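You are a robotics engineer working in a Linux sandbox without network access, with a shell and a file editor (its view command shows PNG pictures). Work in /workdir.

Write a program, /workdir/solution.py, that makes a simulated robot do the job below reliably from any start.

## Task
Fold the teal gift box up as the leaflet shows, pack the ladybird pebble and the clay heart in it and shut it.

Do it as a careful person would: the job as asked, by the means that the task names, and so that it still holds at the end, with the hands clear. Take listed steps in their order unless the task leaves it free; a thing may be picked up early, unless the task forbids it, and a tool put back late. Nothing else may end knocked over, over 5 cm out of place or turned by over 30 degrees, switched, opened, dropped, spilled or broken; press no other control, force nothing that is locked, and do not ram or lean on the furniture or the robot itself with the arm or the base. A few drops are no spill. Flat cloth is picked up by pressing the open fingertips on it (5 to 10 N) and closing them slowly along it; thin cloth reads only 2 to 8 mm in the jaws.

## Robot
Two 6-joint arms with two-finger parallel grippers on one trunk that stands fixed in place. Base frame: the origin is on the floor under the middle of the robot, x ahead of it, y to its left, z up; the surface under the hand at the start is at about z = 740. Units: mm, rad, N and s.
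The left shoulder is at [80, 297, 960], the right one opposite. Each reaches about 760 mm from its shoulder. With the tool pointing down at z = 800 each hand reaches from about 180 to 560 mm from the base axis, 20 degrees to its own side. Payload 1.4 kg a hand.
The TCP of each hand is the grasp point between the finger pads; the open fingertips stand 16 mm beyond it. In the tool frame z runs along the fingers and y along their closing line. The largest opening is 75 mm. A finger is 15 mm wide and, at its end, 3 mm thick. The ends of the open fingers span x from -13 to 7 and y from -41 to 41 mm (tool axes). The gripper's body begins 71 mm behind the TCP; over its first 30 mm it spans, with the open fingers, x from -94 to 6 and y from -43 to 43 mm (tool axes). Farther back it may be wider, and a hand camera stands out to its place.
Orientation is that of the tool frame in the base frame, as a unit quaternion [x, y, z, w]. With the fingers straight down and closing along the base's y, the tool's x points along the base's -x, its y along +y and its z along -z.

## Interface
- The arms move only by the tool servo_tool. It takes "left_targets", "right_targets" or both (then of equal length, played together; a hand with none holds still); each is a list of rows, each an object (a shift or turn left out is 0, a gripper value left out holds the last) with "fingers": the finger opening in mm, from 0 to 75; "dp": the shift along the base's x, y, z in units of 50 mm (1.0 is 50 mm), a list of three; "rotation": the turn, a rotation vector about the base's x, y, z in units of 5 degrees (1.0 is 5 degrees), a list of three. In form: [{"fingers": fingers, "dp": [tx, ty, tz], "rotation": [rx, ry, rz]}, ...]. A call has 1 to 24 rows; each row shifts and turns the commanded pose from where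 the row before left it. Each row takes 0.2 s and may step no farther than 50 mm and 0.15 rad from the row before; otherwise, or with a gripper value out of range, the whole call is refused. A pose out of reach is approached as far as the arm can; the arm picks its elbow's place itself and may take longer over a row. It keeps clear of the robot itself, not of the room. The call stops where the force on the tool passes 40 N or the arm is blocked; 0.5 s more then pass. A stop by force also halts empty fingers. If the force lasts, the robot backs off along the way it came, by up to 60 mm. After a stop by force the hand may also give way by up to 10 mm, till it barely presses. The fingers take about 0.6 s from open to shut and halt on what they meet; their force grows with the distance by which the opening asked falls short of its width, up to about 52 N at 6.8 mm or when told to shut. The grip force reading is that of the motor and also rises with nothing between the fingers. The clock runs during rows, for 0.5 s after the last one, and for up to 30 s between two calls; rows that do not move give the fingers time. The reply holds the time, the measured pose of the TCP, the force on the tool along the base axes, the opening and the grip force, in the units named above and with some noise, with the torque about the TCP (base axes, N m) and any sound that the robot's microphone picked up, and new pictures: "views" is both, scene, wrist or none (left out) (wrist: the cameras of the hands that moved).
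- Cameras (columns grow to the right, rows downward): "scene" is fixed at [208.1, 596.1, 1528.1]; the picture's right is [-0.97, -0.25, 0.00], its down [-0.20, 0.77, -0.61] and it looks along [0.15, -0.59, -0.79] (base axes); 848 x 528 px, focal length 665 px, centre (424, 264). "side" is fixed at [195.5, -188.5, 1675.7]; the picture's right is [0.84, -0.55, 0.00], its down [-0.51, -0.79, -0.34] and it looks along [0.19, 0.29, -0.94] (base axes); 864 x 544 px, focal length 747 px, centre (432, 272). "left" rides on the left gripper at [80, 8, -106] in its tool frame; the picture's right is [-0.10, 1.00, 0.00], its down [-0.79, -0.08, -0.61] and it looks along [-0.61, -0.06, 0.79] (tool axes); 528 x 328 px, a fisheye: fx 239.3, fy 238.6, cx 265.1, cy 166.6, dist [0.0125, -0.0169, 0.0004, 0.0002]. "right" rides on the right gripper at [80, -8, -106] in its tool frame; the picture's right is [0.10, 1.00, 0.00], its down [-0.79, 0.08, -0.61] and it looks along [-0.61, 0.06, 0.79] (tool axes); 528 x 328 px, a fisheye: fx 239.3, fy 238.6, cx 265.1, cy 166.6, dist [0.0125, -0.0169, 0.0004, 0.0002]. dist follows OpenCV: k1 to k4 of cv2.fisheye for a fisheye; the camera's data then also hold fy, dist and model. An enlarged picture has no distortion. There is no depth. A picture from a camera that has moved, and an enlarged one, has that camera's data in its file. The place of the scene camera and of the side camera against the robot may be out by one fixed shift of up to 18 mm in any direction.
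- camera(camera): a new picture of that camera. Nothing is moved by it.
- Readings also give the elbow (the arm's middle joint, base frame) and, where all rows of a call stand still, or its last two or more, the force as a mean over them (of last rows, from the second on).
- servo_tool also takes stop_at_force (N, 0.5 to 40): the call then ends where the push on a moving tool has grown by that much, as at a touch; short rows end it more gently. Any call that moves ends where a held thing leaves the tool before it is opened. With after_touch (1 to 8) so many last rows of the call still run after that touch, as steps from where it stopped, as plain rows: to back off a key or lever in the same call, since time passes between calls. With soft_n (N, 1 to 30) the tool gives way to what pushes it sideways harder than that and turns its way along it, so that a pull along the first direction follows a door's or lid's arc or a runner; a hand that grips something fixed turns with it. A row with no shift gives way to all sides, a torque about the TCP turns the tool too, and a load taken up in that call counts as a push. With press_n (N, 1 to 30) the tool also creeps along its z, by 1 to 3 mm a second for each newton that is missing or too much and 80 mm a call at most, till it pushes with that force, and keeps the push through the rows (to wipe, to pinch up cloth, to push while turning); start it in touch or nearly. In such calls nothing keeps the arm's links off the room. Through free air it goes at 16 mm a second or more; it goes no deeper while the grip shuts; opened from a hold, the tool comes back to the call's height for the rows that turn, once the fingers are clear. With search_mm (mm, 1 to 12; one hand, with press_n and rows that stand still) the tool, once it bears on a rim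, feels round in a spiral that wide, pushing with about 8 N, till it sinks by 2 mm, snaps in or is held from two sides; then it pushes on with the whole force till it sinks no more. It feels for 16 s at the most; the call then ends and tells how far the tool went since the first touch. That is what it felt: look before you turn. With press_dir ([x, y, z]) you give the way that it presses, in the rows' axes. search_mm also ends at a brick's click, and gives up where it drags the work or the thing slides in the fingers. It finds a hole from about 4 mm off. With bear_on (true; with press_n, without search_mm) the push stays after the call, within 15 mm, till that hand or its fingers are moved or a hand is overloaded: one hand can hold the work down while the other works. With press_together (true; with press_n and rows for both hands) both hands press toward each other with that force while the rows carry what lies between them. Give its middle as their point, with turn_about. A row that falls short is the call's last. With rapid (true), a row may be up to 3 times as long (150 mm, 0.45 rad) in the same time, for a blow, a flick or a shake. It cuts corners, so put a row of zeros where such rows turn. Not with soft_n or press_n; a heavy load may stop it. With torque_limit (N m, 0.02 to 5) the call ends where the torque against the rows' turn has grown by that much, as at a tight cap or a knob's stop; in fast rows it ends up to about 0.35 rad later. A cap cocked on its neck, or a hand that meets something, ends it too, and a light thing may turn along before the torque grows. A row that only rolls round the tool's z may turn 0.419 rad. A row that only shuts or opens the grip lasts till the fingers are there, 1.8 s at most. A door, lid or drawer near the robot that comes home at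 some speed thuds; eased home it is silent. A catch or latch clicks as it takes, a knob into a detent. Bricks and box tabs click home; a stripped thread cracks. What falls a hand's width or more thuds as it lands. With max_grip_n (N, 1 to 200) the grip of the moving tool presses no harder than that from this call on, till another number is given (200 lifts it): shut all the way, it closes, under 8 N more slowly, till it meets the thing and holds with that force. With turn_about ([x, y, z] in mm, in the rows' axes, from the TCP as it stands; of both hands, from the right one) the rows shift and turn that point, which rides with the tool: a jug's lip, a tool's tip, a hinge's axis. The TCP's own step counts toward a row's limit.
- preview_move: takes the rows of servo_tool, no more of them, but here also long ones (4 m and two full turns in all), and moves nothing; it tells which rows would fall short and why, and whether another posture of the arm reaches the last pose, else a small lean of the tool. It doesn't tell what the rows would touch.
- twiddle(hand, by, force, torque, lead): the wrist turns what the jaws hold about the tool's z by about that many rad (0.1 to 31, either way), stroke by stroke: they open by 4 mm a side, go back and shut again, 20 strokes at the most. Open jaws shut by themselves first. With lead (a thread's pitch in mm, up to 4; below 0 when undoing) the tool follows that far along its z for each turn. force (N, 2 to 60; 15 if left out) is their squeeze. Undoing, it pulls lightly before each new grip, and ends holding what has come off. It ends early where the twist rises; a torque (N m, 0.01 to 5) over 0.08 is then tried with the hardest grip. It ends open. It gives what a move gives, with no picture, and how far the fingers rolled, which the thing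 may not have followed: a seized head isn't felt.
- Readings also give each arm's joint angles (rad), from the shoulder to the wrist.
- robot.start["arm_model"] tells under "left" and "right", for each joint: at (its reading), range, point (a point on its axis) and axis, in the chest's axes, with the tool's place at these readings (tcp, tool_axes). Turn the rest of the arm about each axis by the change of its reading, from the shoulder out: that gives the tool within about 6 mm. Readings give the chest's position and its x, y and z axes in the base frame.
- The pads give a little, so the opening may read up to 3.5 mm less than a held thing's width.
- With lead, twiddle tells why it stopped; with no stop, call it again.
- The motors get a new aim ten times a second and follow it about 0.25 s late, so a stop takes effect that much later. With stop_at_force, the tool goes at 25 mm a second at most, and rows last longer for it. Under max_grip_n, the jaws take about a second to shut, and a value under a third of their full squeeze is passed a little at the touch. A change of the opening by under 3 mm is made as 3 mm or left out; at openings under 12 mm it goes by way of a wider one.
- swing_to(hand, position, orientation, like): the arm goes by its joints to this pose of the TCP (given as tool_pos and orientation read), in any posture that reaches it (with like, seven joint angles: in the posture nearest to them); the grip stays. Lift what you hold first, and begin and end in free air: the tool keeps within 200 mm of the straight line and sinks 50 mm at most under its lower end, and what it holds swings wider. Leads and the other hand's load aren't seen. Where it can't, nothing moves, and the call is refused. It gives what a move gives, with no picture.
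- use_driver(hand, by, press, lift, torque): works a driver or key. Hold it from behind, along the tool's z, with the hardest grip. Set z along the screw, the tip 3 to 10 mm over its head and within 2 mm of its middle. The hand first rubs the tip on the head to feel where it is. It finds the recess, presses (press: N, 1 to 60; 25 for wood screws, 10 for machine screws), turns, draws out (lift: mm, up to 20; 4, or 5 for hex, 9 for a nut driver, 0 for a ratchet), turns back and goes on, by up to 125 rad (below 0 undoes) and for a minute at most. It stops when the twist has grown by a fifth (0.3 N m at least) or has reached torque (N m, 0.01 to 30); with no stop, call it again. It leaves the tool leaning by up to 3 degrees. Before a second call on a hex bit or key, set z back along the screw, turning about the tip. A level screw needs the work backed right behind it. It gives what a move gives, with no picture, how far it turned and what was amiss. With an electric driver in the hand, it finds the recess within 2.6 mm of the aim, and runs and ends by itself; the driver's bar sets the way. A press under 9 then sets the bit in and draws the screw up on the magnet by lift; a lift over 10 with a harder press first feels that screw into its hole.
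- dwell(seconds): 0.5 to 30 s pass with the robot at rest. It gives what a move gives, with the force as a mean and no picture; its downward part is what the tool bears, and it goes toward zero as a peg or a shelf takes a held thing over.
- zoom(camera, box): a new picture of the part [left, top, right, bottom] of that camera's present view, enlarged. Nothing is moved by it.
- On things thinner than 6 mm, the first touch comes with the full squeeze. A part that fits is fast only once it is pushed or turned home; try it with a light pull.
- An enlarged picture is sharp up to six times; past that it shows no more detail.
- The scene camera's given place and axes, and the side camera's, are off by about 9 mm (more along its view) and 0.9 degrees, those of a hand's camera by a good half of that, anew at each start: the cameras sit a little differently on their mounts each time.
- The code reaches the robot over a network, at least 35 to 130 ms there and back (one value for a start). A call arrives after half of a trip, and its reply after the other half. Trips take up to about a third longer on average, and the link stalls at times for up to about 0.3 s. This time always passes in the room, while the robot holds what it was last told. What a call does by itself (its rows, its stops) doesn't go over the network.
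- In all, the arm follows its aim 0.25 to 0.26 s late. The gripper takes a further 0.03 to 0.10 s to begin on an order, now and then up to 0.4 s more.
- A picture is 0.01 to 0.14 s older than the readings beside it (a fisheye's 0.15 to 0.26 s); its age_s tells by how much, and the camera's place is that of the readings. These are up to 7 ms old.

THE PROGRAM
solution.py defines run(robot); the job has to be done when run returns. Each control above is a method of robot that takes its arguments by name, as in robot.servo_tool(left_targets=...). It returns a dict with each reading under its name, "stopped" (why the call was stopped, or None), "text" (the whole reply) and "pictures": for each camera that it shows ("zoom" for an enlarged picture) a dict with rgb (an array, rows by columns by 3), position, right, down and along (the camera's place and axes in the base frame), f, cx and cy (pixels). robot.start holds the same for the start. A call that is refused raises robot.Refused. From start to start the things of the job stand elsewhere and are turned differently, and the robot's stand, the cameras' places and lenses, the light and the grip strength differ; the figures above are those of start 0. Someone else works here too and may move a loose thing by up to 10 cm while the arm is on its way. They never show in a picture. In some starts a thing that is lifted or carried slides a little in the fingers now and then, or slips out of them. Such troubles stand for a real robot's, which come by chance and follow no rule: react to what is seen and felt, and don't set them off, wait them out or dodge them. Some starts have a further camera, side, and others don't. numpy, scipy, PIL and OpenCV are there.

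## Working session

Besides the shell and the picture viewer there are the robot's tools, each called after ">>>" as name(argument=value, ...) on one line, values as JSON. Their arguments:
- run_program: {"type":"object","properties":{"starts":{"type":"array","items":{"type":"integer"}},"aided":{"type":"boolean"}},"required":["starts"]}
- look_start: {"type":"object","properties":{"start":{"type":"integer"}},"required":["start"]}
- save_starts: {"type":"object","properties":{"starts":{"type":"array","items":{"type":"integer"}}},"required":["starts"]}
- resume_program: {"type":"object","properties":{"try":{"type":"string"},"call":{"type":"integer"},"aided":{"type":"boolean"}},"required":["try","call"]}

Start 0 reads:
time: 0.0
left_tool_pos: [305.3, 251.0, 1016.3]
left_orientation: [-0.001, 1.0, 0.0, 0.002]
left_wrist_force: [-0.5, -0.3, 0.6]
left_moment: [-0.01, 0.01, 0.0]
left_opening: 75.0
left_gripper_force: 0.0
left_joint angles: [0.168, 0.086, 0.0, 1.592, 1.461, 1.573, 0.169]
left_elbow: [101.9, 293.0, 1223.1]
right_tool_pos: [270.0, -28.5, 981.6]
right_orientation: [-0.002, 1.0, 0.004, -0.002]
right_wrist_force: [0.5, -0.1, 0.6]
right_moment: [0.02, -0.02, 0.01]
right_opening: 75.0
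right_gripper_force: 0.0
right_joint angles: [0.815, 0.386, 0.0, 1.358, 1.395, 1.562, 0.812]
right_elbow: [142.0, -213.2, 1205.0]
chest position: [0.0, -0.0, 960.2]
chest axes: [[1.0, 0.0, 0.0], [0.0, 1.0, 0.0], [0.0, 0.0, 1.0]]
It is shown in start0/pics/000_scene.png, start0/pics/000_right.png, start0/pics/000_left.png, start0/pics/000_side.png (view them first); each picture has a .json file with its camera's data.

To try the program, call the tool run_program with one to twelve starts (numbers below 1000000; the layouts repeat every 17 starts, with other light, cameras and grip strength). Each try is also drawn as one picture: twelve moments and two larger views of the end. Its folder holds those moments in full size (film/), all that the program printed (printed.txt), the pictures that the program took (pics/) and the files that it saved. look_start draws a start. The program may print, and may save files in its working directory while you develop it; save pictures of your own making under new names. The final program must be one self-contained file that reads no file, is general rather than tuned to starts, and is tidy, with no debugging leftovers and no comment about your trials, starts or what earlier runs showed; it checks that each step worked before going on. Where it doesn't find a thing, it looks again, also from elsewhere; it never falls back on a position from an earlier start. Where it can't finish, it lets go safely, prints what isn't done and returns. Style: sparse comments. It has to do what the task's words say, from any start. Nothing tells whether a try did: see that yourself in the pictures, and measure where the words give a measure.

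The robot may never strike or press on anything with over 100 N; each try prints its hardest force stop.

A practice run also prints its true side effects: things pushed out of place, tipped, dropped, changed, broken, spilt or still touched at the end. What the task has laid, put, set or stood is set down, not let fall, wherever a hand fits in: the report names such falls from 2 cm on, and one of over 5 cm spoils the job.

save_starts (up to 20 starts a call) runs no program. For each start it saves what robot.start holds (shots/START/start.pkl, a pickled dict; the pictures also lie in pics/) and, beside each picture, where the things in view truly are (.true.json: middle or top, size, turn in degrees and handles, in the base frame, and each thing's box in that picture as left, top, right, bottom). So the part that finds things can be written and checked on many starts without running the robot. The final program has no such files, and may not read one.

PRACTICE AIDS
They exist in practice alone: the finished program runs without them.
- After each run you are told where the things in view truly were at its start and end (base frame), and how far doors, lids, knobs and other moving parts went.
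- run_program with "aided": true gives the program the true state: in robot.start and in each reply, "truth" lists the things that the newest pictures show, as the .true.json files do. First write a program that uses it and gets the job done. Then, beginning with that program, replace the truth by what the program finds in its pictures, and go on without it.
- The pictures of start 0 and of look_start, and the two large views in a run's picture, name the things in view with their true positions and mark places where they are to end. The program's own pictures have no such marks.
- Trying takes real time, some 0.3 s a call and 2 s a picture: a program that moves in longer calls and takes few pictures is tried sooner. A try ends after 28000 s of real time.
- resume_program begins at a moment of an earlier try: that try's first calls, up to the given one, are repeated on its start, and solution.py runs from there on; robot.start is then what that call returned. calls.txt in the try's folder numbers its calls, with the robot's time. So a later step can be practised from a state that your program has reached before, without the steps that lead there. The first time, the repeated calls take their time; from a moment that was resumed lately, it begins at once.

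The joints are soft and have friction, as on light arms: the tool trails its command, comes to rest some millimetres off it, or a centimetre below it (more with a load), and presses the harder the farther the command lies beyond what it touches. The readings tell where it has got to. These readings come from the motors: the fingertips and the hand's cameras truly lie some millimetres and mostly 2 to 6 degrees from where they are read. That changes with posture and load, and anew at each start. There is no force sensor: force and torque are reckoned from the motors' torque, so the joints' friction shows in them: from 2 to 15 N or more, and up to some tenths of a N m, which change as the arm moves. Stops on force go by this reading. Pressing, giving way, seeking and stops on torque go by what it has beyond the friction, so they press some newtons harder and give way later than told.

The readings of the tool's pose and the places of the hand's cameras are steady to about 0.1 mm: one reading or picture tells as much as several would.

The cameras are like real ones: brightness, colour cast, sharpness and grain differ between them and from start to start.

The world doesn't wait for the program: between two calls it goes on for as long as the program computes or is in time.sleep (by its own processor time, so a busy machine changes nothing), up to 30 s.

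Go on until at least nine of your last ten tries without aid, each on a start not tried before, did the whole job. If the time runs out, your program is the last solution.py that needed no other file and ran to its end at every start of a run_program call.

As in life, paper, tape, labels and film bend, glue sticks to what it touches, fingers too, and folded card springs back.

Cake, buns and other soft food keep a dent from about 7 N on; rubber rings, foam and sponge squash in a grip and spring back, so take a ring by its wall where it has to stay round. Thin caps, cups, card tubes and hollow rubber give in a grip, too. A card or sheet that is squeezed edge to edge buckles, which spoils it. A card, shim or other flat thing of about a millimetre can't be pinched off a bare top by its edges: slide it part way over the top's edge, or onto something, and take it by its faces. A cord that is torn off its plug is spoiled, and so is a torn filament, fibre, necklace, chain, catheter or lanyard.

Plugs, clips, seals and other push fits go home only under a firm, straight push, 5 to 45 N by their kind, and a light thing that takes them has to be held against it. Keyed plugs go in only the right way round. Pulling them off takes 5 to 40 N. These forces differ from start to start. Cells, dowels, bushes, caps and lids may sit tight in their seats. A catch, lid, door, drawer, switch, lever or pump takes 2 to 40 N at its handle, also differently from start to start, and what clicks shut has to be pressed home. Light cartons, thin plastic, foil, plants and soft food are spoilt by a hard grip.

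```bash
cd /workdir; ls -laR . | head -60; for f in start0/pics/*.json; do echo $f; cat $f; echo; done; nproc; python3 -V; pip list 2>/dev/null
```

```text
.:
total 16
drwxr-xr-x  4 agent agent 4096 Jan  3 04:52 .
drwxr-xr-x 22 root  root  4096 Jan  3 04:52 ..
drwxr-xr-x  2 agent agent 4096 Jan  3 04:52 pics
drwxr-xr-x  3 agent agent 4096 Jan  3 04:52 start0

./pics:
total 8
drwxr-xr-x 2 agent agent 4096 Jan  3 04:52 .
drwxr-xr-x 4 agent agent 4096 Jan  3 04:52 ..

./start0:
total 12
drwxr-xr-x 3 agent agent 4096 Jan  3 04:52 .
drwxr-xr-x 4 agent agent 4096 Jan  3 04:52 ..
drwxr-xr-x 2 agent agent 4096 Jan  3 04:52 pics

./start0/pics:
total 1900
drwxr-xr-x 2 agent agent   4096 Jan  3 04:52 .
drwxr-xr-x 3 agent agent   4096 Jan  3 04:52 ..
-rw-r--r-- 1 agent agent    273 Jan  1  1970 000_left.json
-rw-r--r-- 1 agent agent 247104 Jan  1  1970 000_left.png
-rw-r--r-- 1 agent agent    268 Jan  1  1970 000_right.json
-rw-r--r-- 1 agent agent 253225 Jan  1  1970 000_right.png
-rw-r--r-- 1 agent agent    194 Jan  1  1970 000_scene.json
-rw-r--r-- 1 agent agent 740303 Jan  1  1970 000_scene.png
-rw-r--r-- 1 agent agent    197 Jan  1  1970 000_side.json
-rw-r--r-- 1 agent agent 673751 Jan  1  1970 000_side.png
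start0/pics/000_left.json
{"position": [226.6, 259.7, 1121.5], "right": [0.0947, 0.9955, 0.0013], "down": [0.7857, -0.0755, 0.6141], "along": [0.6114, -0.0572, -0.7892], "f": 239.3, "cx": 265.1, "cy": 166.6, "fy": 238.6, "dist": [0.0125, -0.0169, 0.0004, 0.0002], "model": "fisheye", "age_s": 0.205}
start0/pics/000_right.json
{"position": [190.3, -36.6, 1087.7], "right": [-0.1018, 0.9947, 0.01], "down": [0.7894, 0.0746, 0.6094], "along": [0.6054, 0.07, -0.7928], "f": 239.3, "cx": 265.1, "cy": 166.6, "fy": 238.6, "dist": [0.0125, -0.0169, 0.0004, 0.0002], "model": "fisheye", "age_s": 0.193}
start0/pics/000_scene.json
{"position": [208.1, 596.1, 1528.1], "right": [-0.9672, -0.2541, 0.0], "down": [-0.202, 0.7686, -0.607], "along": [0.1543, -0.587, -0.7947], "f": 664.7, "cx": 424.0, "cy": 264.0, "age_s": 0.043}
start0/pics/000_side.json
{"position": [195.5, -188.5, 1675.7], "right": [0.8376, -0.5462, 0.0], "down": [-0.5134, -0.7873, -0.3415], "along": [0.1866, 0.2861, -0.9399], "f": 747.3, "cx": 432.0, "cy": 272.0, "age_s": 0.022}
2
Python 3.13.15
```

View /workdir/start0/pics/000_scene.png

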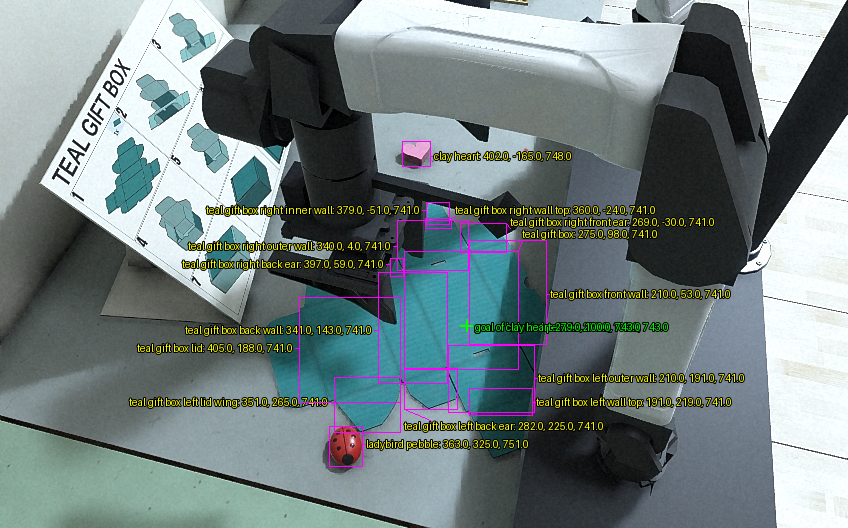

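View /workdir/start0/pics/000_right.png

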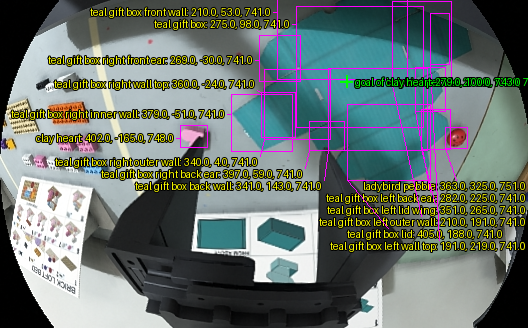

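View /workdir/start0/pics/000_left.png

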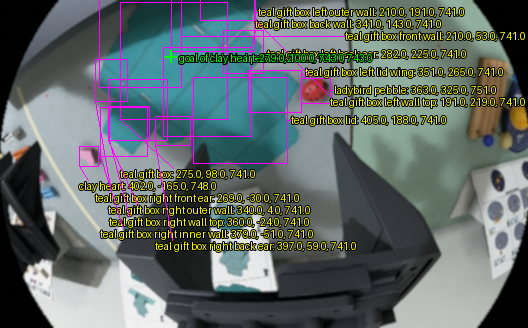

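View /workdir/start0/pics/000_side.png

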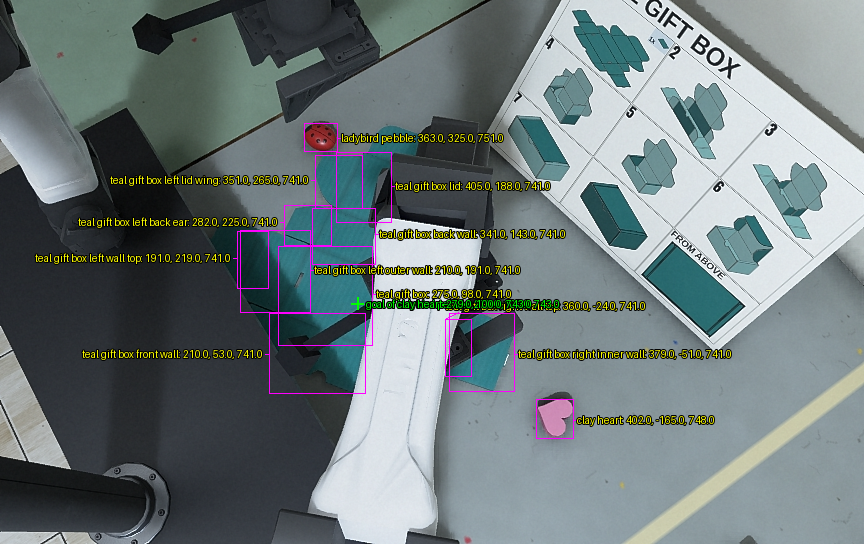

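>>> save_starts(starts=[0,1,2,3,4,5,6,7,8,9,10,11,12,13,14,15,16])

```text
shots/0: start.pkl, pics/000_scene.true.json, pics/000_right.true.json, pics/000_left.true.json, pics/000_side.true.json
shots/1: start.pkl, pics/000_scene.true.json, pics/000_right.true.json, pics/000_left.true.json, pics/000_side.true.json
shots/2: start.pkl, pics/000_scene.true.json, pics/000_right.true.json, pics/000_left.true.json, pics/000_side.true.json
shots/3: start.pkl, pics/000_scene.true.json, pics/000_right.true.json, pics/000_left.true.json, pics/000_side.true.json
shots/4: start.pkl, pics/000_scene.true.json, pics/000_right.true.json, pics/000_left.true.json, pics/000_side.true.json
shots/5: start.pkl, pics/000_scene.true.json, pics/000_right.true.json, pics/000_left.true.json, pics/000_side.true.json
shots/6: start.pkl, pics/000_scene.true.json, pics/000_right.true.json, pics/000_left.true.json, pics/000_side.true.json
shots/7: start.pkl, pics/000_scene.true.json, pics/000_right.true.json, pics/000_left.true.json, pics/000_side.true.json
shots/8: start.pkl, pics/000_scene.true.json, pics/000_right.true.json, pics/000_left.true.json, pics/000_side.true.json
shots/9: start.pkl, pics/000_scene.true.json, pics/000_right.true.json, pics/000_left.true.json, pics/000_side.true.json
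shots/10: start.pkl, pics/000_scene.true.json, pics/000_right.true.json, pics/000_left.true.json, pics/000_side.true.json
shots/11: start.pkl, pics/000_scene.true.json, pics/000_right.true.json, pics/000_left.true.json, pics/000_side.true.json
shots/12: start.pkl, pics/000_scene.true.json, pics/000_right.true.json, pics/000_left.true.json, pics/000_side.true.json
shots/13: start.pkl, pics/000_scene.true.json, pics/000_right.true.json, pics/000_left.true.json, pics/000_side.true.json
shots/14: start.pkl, pics/000_scene.true.json, pics/000_right.true.json, pics/000_left.true.json, pics/000_side.true.json
shots/15: start.pkl, pics/000_scene.true.json, pics/000_right.true.json, pics/000_left.true.json, pics/000_side.true.json
shots/16: start.pkl, pics/000_scene.true.json, pics/000_right.true.json, pics/000_left.true.json, pics/000_side.true.json
```

```bash
cd /workdir; ls -R shots | head -40; cat shots/0/pics/*scene.true.json; python3 -c "
import numpy, scipy, cv2, PIL; print(numpy.__version__, scipy.__version__, cv2.__version__, PIL.__version__)"; python3 -c "import mujoco"; python3 -c "import matplotlib"; free -g
```

```text
shots:
0
1
10
11
12
13
14
15
16
2
3
4
5
6
7
8
9

shots/0:
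pics
start.pkl

shots/0/pics:
000_left.json
000_left.png
000_left.true.json
000_right.json
000_right.png
000_right.true.json
000_scene.json
000_scene.png
000_scene.true.json
000_side.json
000_side.png
000_side.true.json

shots/1:
pics
start.pkl
{"time_s": 0.0, "things": [{"name": "teal gift box", "centre": [275.0, 98.0, 741.0], "size": [166.0, 98.0, 3.0], "yaw": -55.0, "tilt": 0, "foot_top_z": [740.0, 743.0], "box": [404, 251, 518, 369]}, {"name": "ladybird pebble", "centre": [363.0, 325.0, 751.0], "size": [48.0, 38.0, 22.0], "yaw": -64.0, "tilt": 0, "foot_top_z": [740.0, 762.0], "box": [329, 426, 362, 466]}, {"name": "teal gift box inside", "top": [279.0, 100.0, 743.0], "size": [122.0, 71.0], "yaw": -55.0}, {"name": "clay heart", "centre": [402.0, -165.0, 748.0], "size": [48.0, 40.0, 17.0], "yaw": -148.0, "tilt": 0, "foot_top_z": [740.0, 757.0], "box": [402, 141, 430, 166]}, {"name": "teal gift box right front ear", "centre": [269.0, -30.0, 741.0], "handles": [[281.0, -41.0, 741.0]], "moves": "turns", "axis": [-0.82, -0.57, 0.0], "pivot": [255.0, -14.0, 741.0], "now": -0.0, "shut_open": [90.0, 0.0], "box": [460, 223, 506, 252]}, {"name": "teal gift box right outer wall", "centre": [340.0, 4.0, 741.0], "moves": "turns", "axis": [-0.82, -0.57, 0.0], "pivot": [323.0, 29.0, 741.0], "now": -0.0, "shut_open": [90.0, 0.0], "box": [397, 220, 468, 270]}, {"name": "teal gift box right wall top", "centre": [360.0, -24.0, 741.0], "moves": "turns", "axis": [-0.82, -0.57, 0.0], "pivot": [358.0, -21.0, 741.0], "now": -0.0, "shut_open": [90.0, 0.0], "box": [425, 218, 451, 228]}, {"name": "teal gift box right inner wall", "centre": [379.0, -51.0, 741.0], "handles": [[391.0, -69.0, 741.0]], "moves": "turns", "axis": [-0.82, -0.57, 0.0], "pivot": [362.0, -26.0, 741.0], "now": -0.0, "shut_open":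 [90.0, 0.0], "box": [426, 202, 449, 224]}, {"name": "teal gift box front wall", "centre": [210.0, 53.0, 741.0], "moves": "turns", "axis": [-0.57, 0.82, 0.0], "pivot": [235.0, 70.0, 741.0], "now": 0.0, "shut_open": [90.0, 0.0], "box": [469, 240, 546, 344]}, {"name": "teal gift box left back ear", "centre": [282.0, 225.0, 741.0], "handles": [[270.0, 236.0, 741.0]], "moves": "turns", "axis": [0.82, 0.57, 0.0], "pivot": [296.0, 209.0, 741.0], "now": 0.0, "shut_open": [90.0, 0.0], "box": [404, 368, 457, 409]}, {"name": "teal gift box left lid wing", "centre": [351.0, 265.0, 741.0], "handles": [[346.0, 288.0, 741.0]], "moves": "turns", "axis": [0.82, 0.57, 0.0], "pivot": [362.0, 246.0, 741.0], "now": 0.0, "shut_open": [90.0, 0.0], "box": [334, 377, 400, 432]}, {"name": "teal gift box right back ear", "centre": [397.0, 59.0, 741.0], "handles": [[403.0, 44.0, 741.0]], "moves": "turns", "axis": [-0.82, -0.57, 0.0], "pivot": [387.0, 78.0, 741.0], "now": 0.0, "shut_open": [90.0, 0.0], "box": [390, 258, 403, 276]}, {"name": "teal gift box left outer wall", "centre": [210.0, 191.0, 741.0], "moves": "turns", "axis": [0.82, 0.57, 0.0], "pivot": [228.0, 166.0, 741.0], "now": -0.0, "shut_open": [90.0, 0.0], "box": [448, 345, 534, 412]}, {"name": "teal gift box back wall", "centre": [341.0, 143.0, 741.0], "moves": "turns", "axis": [0.57, -0.82, 0.0], "pivot": [316.0, 126.0, 741.0], "now": -0.0, "shut_open": [90.0, 0.0], "box": [378, 272, 447, 383]}, {"name": "teal gift box lid", "centre": [405.0, 188.0, 741.0], "moves": "turns", "axis": [0.57, -0.82, 0.0], "pivot": [366.0, 161.0, 741.0], "now": -0.0, "shut_open": [90.0, 0.0], "box": [299, 297, 400, 402]}, {"name": "teal gift box left wall top", "centre": [191.0, 219.0, 741.0], "moves": "turns", "axis": [0.82, 0.57, 0.0], "pivot": [193.0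, 216.0, 741.0], "now": -0.0, "shut_open": [90.0, 0.0], "box": [469, 388, 532, 415]}]}2.3.5 1.16.1 4.12.0 12.3.0
               total        used        free      shared  buff/cache   available
Mem:               3           0           3           0           0           3
Swap:              0           0           0Traceback (most recent call last):
  File "<string>", line 1, in <module>
    import matplotlib
ModuleNotFoundError: No module named 'matplotlib'
```

```bash
cd /workdir; python3 -c "import mujoco; print(mujoco.__version__)"; cat > t1.py <<'E'
import pickle, json, glob, numpy as np
s=pickle.load(open('shots/0/start.pkl','rb'))
for k,v in s.items():
    if k=='pictures':
        for c,p in v.items(): print(c,{a:(b.shape if hasattr(b,'shape') and a=='rgb' else b) for a,b in p.items()})
    else: print(k,':',v)
for i in range(17):
    T={}
    for f in glob.glob(f'shots/{i}/pics/*.true.json'):
        for t in json.load(open(f))['things']: T[t['name']]=t
    s=pickle.load(open(f'shots/{i}/start.pkl','rb'))
    print(i, s['chest position'] if 'chest position' in s else '', s['left_tool_pos'], s['right_tool_pos'], list(s['pictures']), s['pictures']['scene']['position'])
    for n,t in T.items():
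        if 'size' in t: print('   ',n,t.get('centre',t.get('top')),t['size'],t['yaw'],t.get('foot_top_z'))
E
python3 t1.py
```

```text
3.10.0
stopped : None
text : time: 0.0
left_tool_pos: [305.3, 251.0, 1016.3]
left_orientation: [-0.001, 1.0, 0.0, 0.002]
left_wrist_force: [-0.5, -0.3, 0.6]
left_moment: [-0.01, 0.01, 0.0]
left_opening: 75.0
left_gripper_force: 0.0
left_joint angles: [0.168, 0.086, 0.0, 1.592, 1.461, 1.573, 0.169]
left_elbow: [101.9, 293.0, 1223.1]
right_tool_pos: [270.0, -28.5, 981.6]
right_orientation: [-0.002, 1.0, 0.004, -0.002]
right_wrist_force: [0.5, -0.1, 0.6]
right_moment: [0.02, -0.02, 0.01]
right_opening: 75.0
right_gripper_force: 0.0
right_joint angles: [0.815, 0.386, 0.0, 1.358, 1.395, 1.562, 0.812]
right_elbow: [142.0, -213.2, 1205.0]
chest position: [0.0, -0.0, 960.2]
chest axes: [[1.0, 0.0, 0.0], [0.0, 1.0, 0.0], [0.0, 0.0, 1.0]]
time : 0.0
left_tool_pos : [305.3, 251.0, 1016.3]
left_orientation : [-0.001, 1.0, 0.0, 0.002]
left_wrist_force : [-0.5, -0.3, 0.6]
left_moment : [-0.01, 0.01, 0.0]
left_opening : 75.0
left_gripper_force : 0.0
left_joint angles : [0.168, 0.086, 0.0, 1.592, 1.461, 1.573, 0.169]
left_elbow : [101.9, 293.0, 1223.1]
right_tool_pos : [270.0, -28.5, 981.6]
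right_orientation : [-0.002, 1.0, 0.004, -0.002]
right_wrist_force : [0.5, -0.1, 0.6]
right_moment : [0.02, -0.02, 0.01]
right_opening : 75.0
right_gripper_force : 0.0
right_joint angles : [0.815, 0.386, 0.0, 1.358, 1.395, 1.562, 0.812]
right_elbow : [142.0, -213.2, 1205.0]
chest position : [0.0, -0.0, 960.2]
chest axes : [[1.0, 0.0, 0.0], [0.0, 1.0, 0.0], [0.0, 0.0, 1.0]]
scene {'position': array([ 208.1,  596.1, 1528.1]), 'right': array([-0.9672, -0.2541,  0.    ]), 'down': array([-0.202 ,  0.7686, -0.607 ]), 'along': array([ 0.1543, -0.587 , -0.7947]), 'f': 664.7, 'cx': 424.0, 'cy': 264.0, 'age_s': 0.043, 'rgb': (528, 848, 3)}
right {'position': array([ 190.3,  -36.6, 1087.7]), 'right': array([-0.1018,  0.9947,  0.01  ]), 'down': array([0.7894, 0.0746, 0.6094]), 'along': array([ 0.6054,  0.07  , -0.7928]), 'f': 239.3, 'cx': 265.1, 'cy': 166.6, 'fy': 238.6, 'dist': array([ 0.0125, -0.0169,  0.0004,  0.0002]), 'model': 'fisheye', 'age_s': 0.193, 'rgb': (328, 528, 3)}
left {'position': array([ 226.6,  259.7, 1121.5]), 'right': array([0.0947, 0.9955, 0.0013]), 'down': array([ 0.7857, -0.0755,  0.6141]), 'along': array([ 0.6114, -0.0572, -0.7892]), 'f': 239.3, 'cx': 265.1, 'cy': 166.6, 'fy': 238.6, 'dist': array([ 0.0125, -0.0169,  0.0004,  0.0002]), 'model': 'fisheye', 'age_s': 0.205, 'rgb': (328, 528, 3)}
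side {'position': array([ 195.5, -188.5, 1675.7]), 'right': array([ 0.8376, -0.5462,  0.    ]), 'down': array([-0.5134, -0.7873, -0.3415]), 'along': array([ 0.1866,  0.2861, -0.9399]), 'f': 747.3, 'cx': 432.0, 'cy': 272.0, 'age_s': 0.022, 'rgb': (544, 864, 3)}
arm_model : {'left': {'at': [0.1679, 0.08535, 0.0, 1.59226, 1.46032, 1.57202, 0.16982], 'range': [[-2.58309, 3.01942], [-1.53589, 2.05949], [0.0, 0.0], [0.03491, 3.05433], [-1.53589, 1.53589], [0.03491, 3.10669], [-2.05949, 2.05949]], 'point': [[60.0, 300.0, -40.9], [79.7, 296.6, 0.0], [79.7, 296.6, 0.0], [101.9, 292.9, 263.0], [348.4, 251.1, 296.6], [387.6, 244.5, 222.7], [348.8, 251.1, 187.3]], 'axis': [[0.0, 0.0, -1.0], [0.1672, 0.9859, 0.0], [0.0, 0.0, 0.0], [0.1672, 0.9859, 0.0], [0.1672, 0.9859, 0.0], [0.9859, -0.1672, 0.0037], [-0.0039, -0.0006, 1.0]], 'slides': [False, False, False, False, False, False, False], 'tcp': [305.3, 251.1, 56.1], 'tool_axes': [[-1.0, -0.0019, -0.0039], [-0.0019, 1.0, 0.0006], [0.0039, 0.0006, -1.0]]}, 'right': {'at': [0.81559, 0.38519, 0.0, 1.35787, 1.39399, 1.56224, 0.81175], 'range': [[-2.58309, 3.01942], [-1.53589, 2.05949], [0.0, 0.0], [0.03491, 3.05433], [-1.53589, 1.53589], [0.03491, 3.10669], [-2.05949, 2.05949]], 'point': [[60.0, -300.0, -40.9], [73.7, -285.4, 0.0], [73.7, -285.4, 0.0], [141.7, -213.2, 244.7], [314.2, -30.0, 261.8], [341.5, -1.0, 187.9], [314.3, -29.4, 152.5]], 'axis': [[0.0, 0.0, 1.0], [-0.7281, 0.6855, 0.0], [0.0, 0.0, 0.0], [-0.7281, 0.6855, 0.0], [-0.7281, 0.6855, 0.0], [-0.6855, -0.7281, -0.0046], [-0.0031, 0.0092, -1.0]], 'slides': [False, False, False, False, False, False, False], 'tcp': [269.9, -28.4, 21.6], 'tool_axes': [[-1.0, -0.0038, 0.003], [-0.0037, 1.0, 0.0092], [-0.0031, 0.0092, -1.0]]}}
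0 [0.0, -0.0, 960.2] [305.3, 251.0, 1016.3] [270.0, -28.5, 981.6] ['scene', 'right', 'left', 'side'] [ 208.1  596.1 1528.1]
    teal gift box [275.0, 98.0, 741.0] [166.0, 98.0, 3.0] -55.0 [740.0, 743.0]
    ladybird pebble [363.0, 325.0, 751.0] [48.0, 38.0, 22.0] -64.0 [740.0, 762.0]
    teal gift box inside [279.0, 100.0, 743.0] [122.0, 71.0] -55.0 None
    clay heart [402.0, -165.0, 748.0] [48.0, 40.0, 17.0] -148.0 [740.0, 757.0]
1 [0.0, 0.1, 959.9] [337.5, 202.2, 952.6] [305.4, -135.2, 952.8] ['scene', 'right', 'left', 'side'] [ 400.5 -620.7 1472. ]
    teal gift box [481.0, 57.0, 741.0] [166.0, 98.0, 3.0] -110.0 [740.0, 743.0]
    ladybird pebble [652.0, 219.0, 751.0] [48.0, 38.0, 22.0] -163.0 [740.0, 762.0]
    teal gift box inside [485.0, 56.0, 743.0] [122.0, 71.0] -110.0 None
    clay heart [507.0, -321.0, 748.0] [48.0, 40.0, 17.0] -128.0 [740.0, 757.0]
2 [-0.1, -0.0, 960.1] [349.8, 494.6, 954.5] [351.7, -175.8, 952.8] ['scene', 'right', 'left', 'side'] [ 524.9  638.1 1579.8]
    teal gift box [276.0, 8.0, 741.0] [166.0, 98.0, 3.0] -94.0 [740.0, 743.0]
    ladybird pebble [392.0, 143.0, 751.0] [48.0, 38.0, 22.0] 69.0 [740.0, 762.0]
    teal gift box inside [280.0, 8.0, 743.0] [122.0, 71.0] -94.0 None
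    clay heart [447.0, -345.0, 748.0] [48.0, 40.0, 17.0] -122.0 [740.0, 757.0]
    mercury ball [323.0, 613.0, 773.0] [16.0, 16.0, 56.0] -170.0 [745.0, 801.0]
    neptune ball [473.0, 613.0, 781.0] [29.0, 29.0, 72.0] -170.0 [745.0, 818.0]
    painting block [398.0, 645.0, 750.0] [100.0, 190.0, 20.0] -90.0 [740.0, 760.0]
3 [-0.1, -0.1, 960.1] [350.1, 319.6, 952.7] [305.3, -381.5, 949.6] ['scene', 'right', 'left', 'side'] [ 235.3 -512.2 1620.7]
    teal gift box [336.0, 133.0, 741.0] [166.0, 98.0, 3.0] -106.0 [740.0, 743.0]
    ladybird pebble [291.0, 343.0, 751.0] [48.0, 38.0, 22.0] -168.0 [740.0, 762.0]
    teal gift box inside [340.0, 131.0, 743.0] [122.0, 71.0] -106.0 None
    clay heart [401.0, -106.0, 748.0] [48.0, 40.0, 17.0] -32.0 [740.0, 757.0]
    white one-by-four window frame [322.0, -393.0, 761.0] [64.0, 16.0, 43.0] 93.0 [740.0, 783.0]
    black one-by-two brick [318.0, -474.0, 752.0] [32.0, 16.0, 23.0] -88.0 [740.0, 763.0]
    orange three-by-eight building plate [399.0, -425.0, 745.0] [128.0, 48.0, 11.0] 89.0 [740.0, 751.0]
    pink two-by-three brick [473.0, -463.0, 752.0] [48.0, 32.0, 23.0] 89.0 [740.0, 763.0]
4 [-0.1, -0.0, 959.9] [319.9, 84.0, 954.2] [307.4, -548.2, 954.5] ['scene', 'right', 'left', 'side'] [ 304.2 -651.5 1608.2]
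    teal gift box [445.0, -62.0, 741.0] [166.0, 98.0, 3.0] 13.0 [740.0, 743.0]
    ladybird pebble [404.0, 245.0, 751.0] [48.0, 38.0, 22.0] 39.0 [740.0, 762.0]
    teal gift box inside [445.0, -58.0, 743.0] [122.0, 71.0] 13.0 None
    clay heart [579.0, -266.0, 748.0] [48.0, 40.0, 17.0] -120.0 [740.0, 757.0]
    white one-by-four window frame [372.0, -493.0, 761.0] [64.0, 16.0, 43.0] 93.0 [740.0, 783.0]
    black one-by-two brick [368.0, -574.0, 752.0] [32.0, 16.0, 23.0] -88.0 [740.0, 763.0]
    orange three-by-eight building plate [449.0, -525.0, 745.0] [128.0, 48.0, 11.0] 89.0 [740.0, 751.0]
5 [-0.1, -0.0, 960.1] [349.7, 249.4, 992.8] [354.5, -487.8, 951.9] ['scene', 'right', 'left', 'side'] [ 263.8 -585.4 1631.5]
    teal gift box [431.0, 48.0, 741.0] [166.0, 98.0, 3.0] -114.0 [740.0, 743.0]
    ladybird pebble [420.0, 364.0, 751.0] [48.0, 38.0, 22.0] -28.0 [740.0, 762.0]
    teal gift box inside [434.0, 46.0, 743.0] [122.0, 71.0] -114.0 None
    clay heart [578.0, -200.0, 748.0] [48.0, 40.0, 17.0] -131.0 [740.0, 757.0]
    black one-by-two brick [418.0, -474.0, 752.0] [32.0, 16.0, 23.0] -88.0 [740.0, 763.0]
    white one-by-four window frame [422.0, -393.0, 761.0] [64.0, 16.0, 43.0] 93.0 [740.0, 783.0]
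    orange three-by-eight building plate [499.0, -425.0, 745.0] [128.0, 48.0, 11.0] 89.0 [740.0, 751.0]
    pink two-by-three brick [574.0, -385.0, 752.0] [48.0, 32.0, 23.0] -88.0 [740.0, 763.0]
    white two-by-three brick [639.0, -480.0, 752.0] [48.0, 32.0, 23.0] 93.0 [740.0, 763.0]
6 [-0.0, 0.1, 960.1] [283.8, 432.1, 951.4] [237.5, -496.0, 988.2] ['scene', 'right', 'left', 'side'] [ 161.6  667.7 1952.1]
    teal gift box [442.0, -62.0, 741.0] [166.0, 98.0, 3.0] -59.0 [740.0, 743.0]
    ladybird pebble [575.0, 180.0, 751.0] [48.0, 38.0, 22.0] 153.0 [740.0, 762.0]
    teal gift box inside [446.0, -60.0, 743.0] [122.0, 71.0] -59.0 None
    clay heart [496.0, -356.0, 748.0] [48.0, 40.0, 17.0] 162.0 [740.0, 757.0]
    white one-by-four window frame [372.0, -543.0, 761.0] [64.0, 16.0, 43.0] 93.0 [740.0, 783.0]
    mercury ball [423.0, 613.0, 773.0] [16.0, 16.0, 56.0] -170.0 [745.0, 801.0]
    black one-by-two brick [368.0, -624.0, 752.0] [32.0, 16.0, 23.0] -88.0 [740.0, 763.0]
    orange three-by-eight building plate [449.0, -575.0, 745.0] [128.0, 48.0, 11.0] 89.0 [740.0, 751.0]
    painting block [498.0, 645.0, 750.0] [100.0, 190.0, 20.0] -90.0 [740.0, 760.0]
    pink two-by-three brick [523.0, -613.0, 752.0] [48.0, 32.0, 23.0] 89.0 [740.0, 763.0]
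    neptune ball [573.0, 613.0, 781.0] [29.0, 29.0, 72.0] -170.0 [745.0, 818.0]
    light blue two-by-four brick [587.0, -544.0, 752.0] [64.0, 32.0, 23.0] -87.0 [740.0, 763.0]
7 [0.0, -0.1, 960.0] [258.1, 84.7, 1018.6] [381.6, -216.1, 952.1] ['scene', 'right', 'left', 'side'] [ -59.7  751.9 1722.9]
    teal gift box [364.0, -8.0, 741.0] [166.0, 98.0, 3.0] -98.0 [740.0, 743.0]
    ladybird pebble [286.0, 249.0, 751.0] [48.0, 38.0, 22.0] -126.0 [740.0, 762.0]
    teal gift box inside [368.0, -8.0, 743.0] [122.0, 71.0] -98.0 None
    clay heart [290.0, -398.0, 748.0] [48.0, 40.0, 17.0] -104.0 [740.0, 757.0]
8 [-0.1, 0.0, 959.9] [303.5, 394.7, 949.9] [321.9, -229.1, 952.3] ['scene', 'right', 'left', 'side'] [  24.9 -680.3 1331.6]
    teal gift box [309.0, -129.0, 741.0] [166.0, 98.0, 3.0] -100.0 [740.0, 743.0]
    ladybird pebble [437.0, 144.0, 751.0] [48.0, 38.0, 22.0] -143.0 [740.0, 762.0]
    teal gift box inside [313.0, -130.0, 743.0] [122.0, 71.0] -100.0 None
    clay heart [444.0, -338.0, 748.0] [48.0, 40.0, 17.0] 18.0 [740.0, 757.0]
    mercury ball [323.0, 563.0, 773.0] [16.0, 16.0, 56.0] -170.0 [745.0, 801.0]
    neptune ball [473.0, 563.0, 781.0] [29.0, 29.0, 72.0] -170.0 [745.0, 818.0]
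9 [-0.0, -0.2, 959.9] [312.5, 114.1, 953.3] [307.1, -126.7, 953.2] ['scene', 'right', 'left', 'side'] [ 408.4  629.1 1436.5]
    teal gift box [432.0, 18.0, 741.0] [166.0, 98.0, 3.0] 142.0 [740.0, 743.0]
    ladybird pebble [470.0, 266.0, 751.0] [48.0, 38.0, 22.0] 176.0 [740.0, 762.0]
    teal gift box inside [429.0, 15.0, 743.0] [122.0, 71.0] 142.0 None
    clay heart [474.0, -302.0, 748.0] [48.0, 40.0, 17.0] -17.0 [740.0, 757.0]
10 [-0.0, 0.0, 960.0] [308.2, 126.4, 953.3] [337.5, -205.1, 953.0] ['scene', 'right', 'left', 'side'] [ 754.2 -452.8 1494.4]
    teal gift box [509.0, -59.0, 741.0] [166.0, 98.0, 3.0] 89.0 [740.0, 743.0]
    ladybird pebble [409.0, 195.0, 751.0] [48.0, 38.0, 22.0] -150.0 [740.0, 762.0]
    teal gift box inside [505.0, -59.0, 743.0] [122.0, 71.0] 89.0 None
    clay heart [355.0, -268.0, 748.0] [48.0, 40.0, 17.0] -180.0 [740.0, 757.0]
11 [-0.1, 0.1, 960.1] [237.9, 489.5, 1021.9] [353.6, -482.3, 951.4] ['scene', 'right', 'left', 'side'] [  22.9 -405.9 1672.7]
    teal gift box [487.0, 58.0, 741.0] [166.0, 98.0, 3.0] -80.0 [740.0, 743.0]
    ladybird pebble [484.0, 374.0, 751.0] [48.0, 38.0, 22.0] 109.0 [740.0, 762.0]
    teal gift box inside [491.0, 59.0, 743.0] [122.0, 71.0] -80.0 None
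    clay heart [560.0, -196.0, 748.0] [48.0, 40.0, 17.0] -106.0 [740.0, 757.0]
    black one-by-two brick [468.0, -474.0, 752.0] [32.0, 16.0, 23.0] -88.0 [740.0, 763.0]
    white one-by-four window frame [472.0, -393.0, 761.0] [64.0, 16.0, 43.0] 93.0 [740.0, 783.0]
    orange three-by-eight building plate [549.0, -425.0, 745.0] [128.0, 48.0, 11.0] 89.0 [740.0, 751.0]
    pink two-by-three brick [624.0, -385.0, 752.0] [48.0, 32.0, 23.0] -88.0 [740.0, 763.0]
    white two-by-three brick [688.0, -562.0, 752.0] [48.0, 32.0, 23.0] 88.0 [740.0, 763.0]
    light blue two-by-four brick [687.0, -394.0, 752.0] [64.0, 32.0, 23.0] -87.0 [740.0, 763.0]
12 [-0.1, -0.1, 959.9] [330.9, 517.4, 952.9] [294.5, -157.4, 1012.4] ['scene', 'right', 'left', 'side'] [ 566.4  674.1 1545.2]
    teal gift box [323.0, -4.0, 741.0] [166.0, 98.0, 3.0] -64.0 [740.0, 743.0]
    ladybird pebble [442.0, 220.0, 751.0] [48.0, 38.0, 22.0] 170.0 [740.0, 762.0]
    teal gift box inside [326.0, -3.0, 743.0] [122.0, 71.0] -64.0 None
    clay heart [434.0, -254.0, 748.0] [48.0, 40.0, 17.0] -10.0 [740.0, 757.0]
    mercury ball [373.0, 713.0, 773.0] [16.0, 16.0, 56.0] -170.0 [745.0, 801.0]
    neptune ball [523.0, 713.0, 781.0] [29.0, 29.0, 72.0] -170.0 [745.0, 818.0]
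    painting block [448.0, 745.0, 750.0] [100.0, 190.0, 20.0] -90.0 [740.0, 760.0]
13 [0.1, 0.0, 960.0] [346.7, 500.2, 953.2] [299.1, -147.5, 999.1] ['scene', 'right', 'left', 'side'] [ 290.5  569.8 1664.4]
    teal gift box [411.0, -40.0, 741.0] [166.0, 98.0, 3.0] 98.0 [740.0, 743.0]
    ladybird pebble [541.0, 274.0, 751.0] [48.0, 38.0, 22.0] 123.0 [740.0, 762.0]
    teal gift box inside [407.0, -40.0, 743.0] [122.0, 71.0] 98.0 None
    clay heart [537.0, -362.0, 748.0] [48.0, 40.0, 17.0] -79.0 [740.0, 757.0]
    mercury ball [423.0, 663.0, 773.0] [16.0, 16.0, 56.0] -170.0 [745.0, 801.0]
    neptune ball [573.0, 663.0, 781.0] [29.0, 29.0, 72.0] -170.0 [745.0, 818.0]
    painting block [498.0, 695.0, 750.0] [100.0, 190.0, 20.0] -90.0 [740.0, 760.0]
14 [0.0, 0.1, 960.0] [238.5, 495.3, 988.0] [318.3, -97.5, 953.6] ['scene', 'right', 'left', 'side'] [ 490.5  668.6 1555.8]
    teal gift box [399.0, 114.0, 741.0] [166.0, 98.0, 3.0] -90.0 [740.0, 743.0]
    ladybird pebble [596.0, 260.0, 751.0] [48.0, 38.0, 22.0] -159.0 [740.0, 762.0]
    teal gift box inside [403.0, 114.0, 743.0] [122.0, 71.0] -90.0 None
    clay heart [479.0, -266.0, 748.0] [48.0, 40.0, 17.0] 64.0 [740.0, 757.0]
    mercury ball [423.0, 663.0, 773.0] [16.0, 16.0, 56.0] -170.0 [745.0, 801.0]
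15 [0.1, -0.0, 960.0] [323.0, 92.7, 952.4] [319.2, -230.2, 951.6] ['scene', 'right', 'left', 'side'] [ 286.3  617.5 1415.3]
    teal gift box [329.0, -65.0, 741.0] [166.0, 98.0, 3.0] -66.0 [740.0, 743.0]
    ladybird pebble [378.0, 255.0, 751.0] [48.0, 38.0, 22.0] -70.0 [740.0, 762.0]
    teal gift box inside [333.0, -63.0, 743.0] [122.0, 71.0] -66.0 None
    clay heart [424.0, -325.0, 748.0] [48.0, 40.0, 17.0] -148.0 [740.0, 757.0]
16 [0.1, -0.0, 960.2] [299.3, 555.7, 954.6] [281.2, -440.3, 951.7] ['scene', 'right', 'left', 'side'] [  253.4 -1380.1  1816.8]
    teal gift box [510.0, 73.0, 741.0] [166.0, 98.0, 3.0] 116.0 [740.0, 743.0]
    ladybird pebble [507.0, 266.0, 751.0] [48.0, 38.0, 22.0] 7.0 [740.0, 762.0]
    teal gift box inside [506.0, 71.0, 743.0] [122.0, 71.0] 116.0 None
    clay heart [466.0, -190.0, 748.0] [48.0, 40.0, 17.0] -73.0 [740.0, 757.0]
    white one-by-four window frame [422.0, -493.0, 761.0] [64.0, 16.0, 43.0] 93.0 [740.0, 783.0]
    mercury ball [473.0, 663.0, 773.0] [16.0, 16.0, 56.0] -170.0 [745.0, 801.0]
    black one-by-two brick [418.0, -574.0, 752.0] [32.0, 16.0, 23.0] -88.0 [740.0, 763.0]
    orange three-by-eight building plate [499.0, -525.0, 745.0] [128.0, 48.0, 11.0] 89.0 [740.0, 751.0]
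    painting block [548.0, 695.0, 750.0] [100.0, 190.0, 20.0] -90.0 [740.0, 760.0]
    pink two-by-three brick [574.0, -562.0, 752.0] [48.0, 32.0, 23.0] 89.0 [740.0, 763.0]
    neptune ball [623.0, 663.0, 781.0] [29.0, 29.0, 72.0] -170.0 [745.0, 818.0]
    light blue two-by-four brick [638.0, -493.0, 752.0] [64.0, 32.0, 23.0] -87.0 [740.0, 763.0]
    white two-by-three brick [639.0, -579.0, 752.0] [48.0, 32.0, 23.0] 93.0 [740.0, 763.0]
```

```bash
cd /workdir; mkdir -p v; cat > mont.py <<'E'
import sys, cv2, numpy as np
def mont(files, out, cols, w):
    ims=[]
    for f in files:
        im=cv2.imread(f) if isinstance(f,str) else f
        h=int(im.shape[0]*w/im.shape[1]); im=cv2.resize(im,(w,h),interpolation=cv2.INTER_AREA if w<im.shape[1] else cv2.INTER_CUBIC)
        if isinstance(f,str): cv2.putText(im,'/'.join(f.split('/')[-3:]),(3,12),0,0.4,(0,0,255),1)
        ims.append(im)
    H=max(i.shape[0] for i in ims)
    rows=(len(ims)+cols-1)//cols
    M=np.zeros((rows*H,cols*w,3),np.uint8)
    for k,im in enumerate(ims): M[k//cols*H:k//cols*H+im.shape[0],k%cols*w:k%cols*w+w]=im
    cv2.imwrite(out,M)
if __name__=='__main__':
    mont(sys.argv[4:],sys.argv[1],int(sys.argv[2]),int(sys.argv[3]))
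E
python3 mont.py v/m.png 3 640 $(for i in 1 2 3 4 5 6 7 8 9; do echo shots/$i/pics/000_side.png; done)
python3 mont.py v/m2.png 3 640 $(for i in 10 11 12 13 14 15 16; do echo shots/$i/pics/000_side.png; done) shots/16/pics/000_scene.png shots/6/pics/000_scene.png
```

```text
(no output)
```

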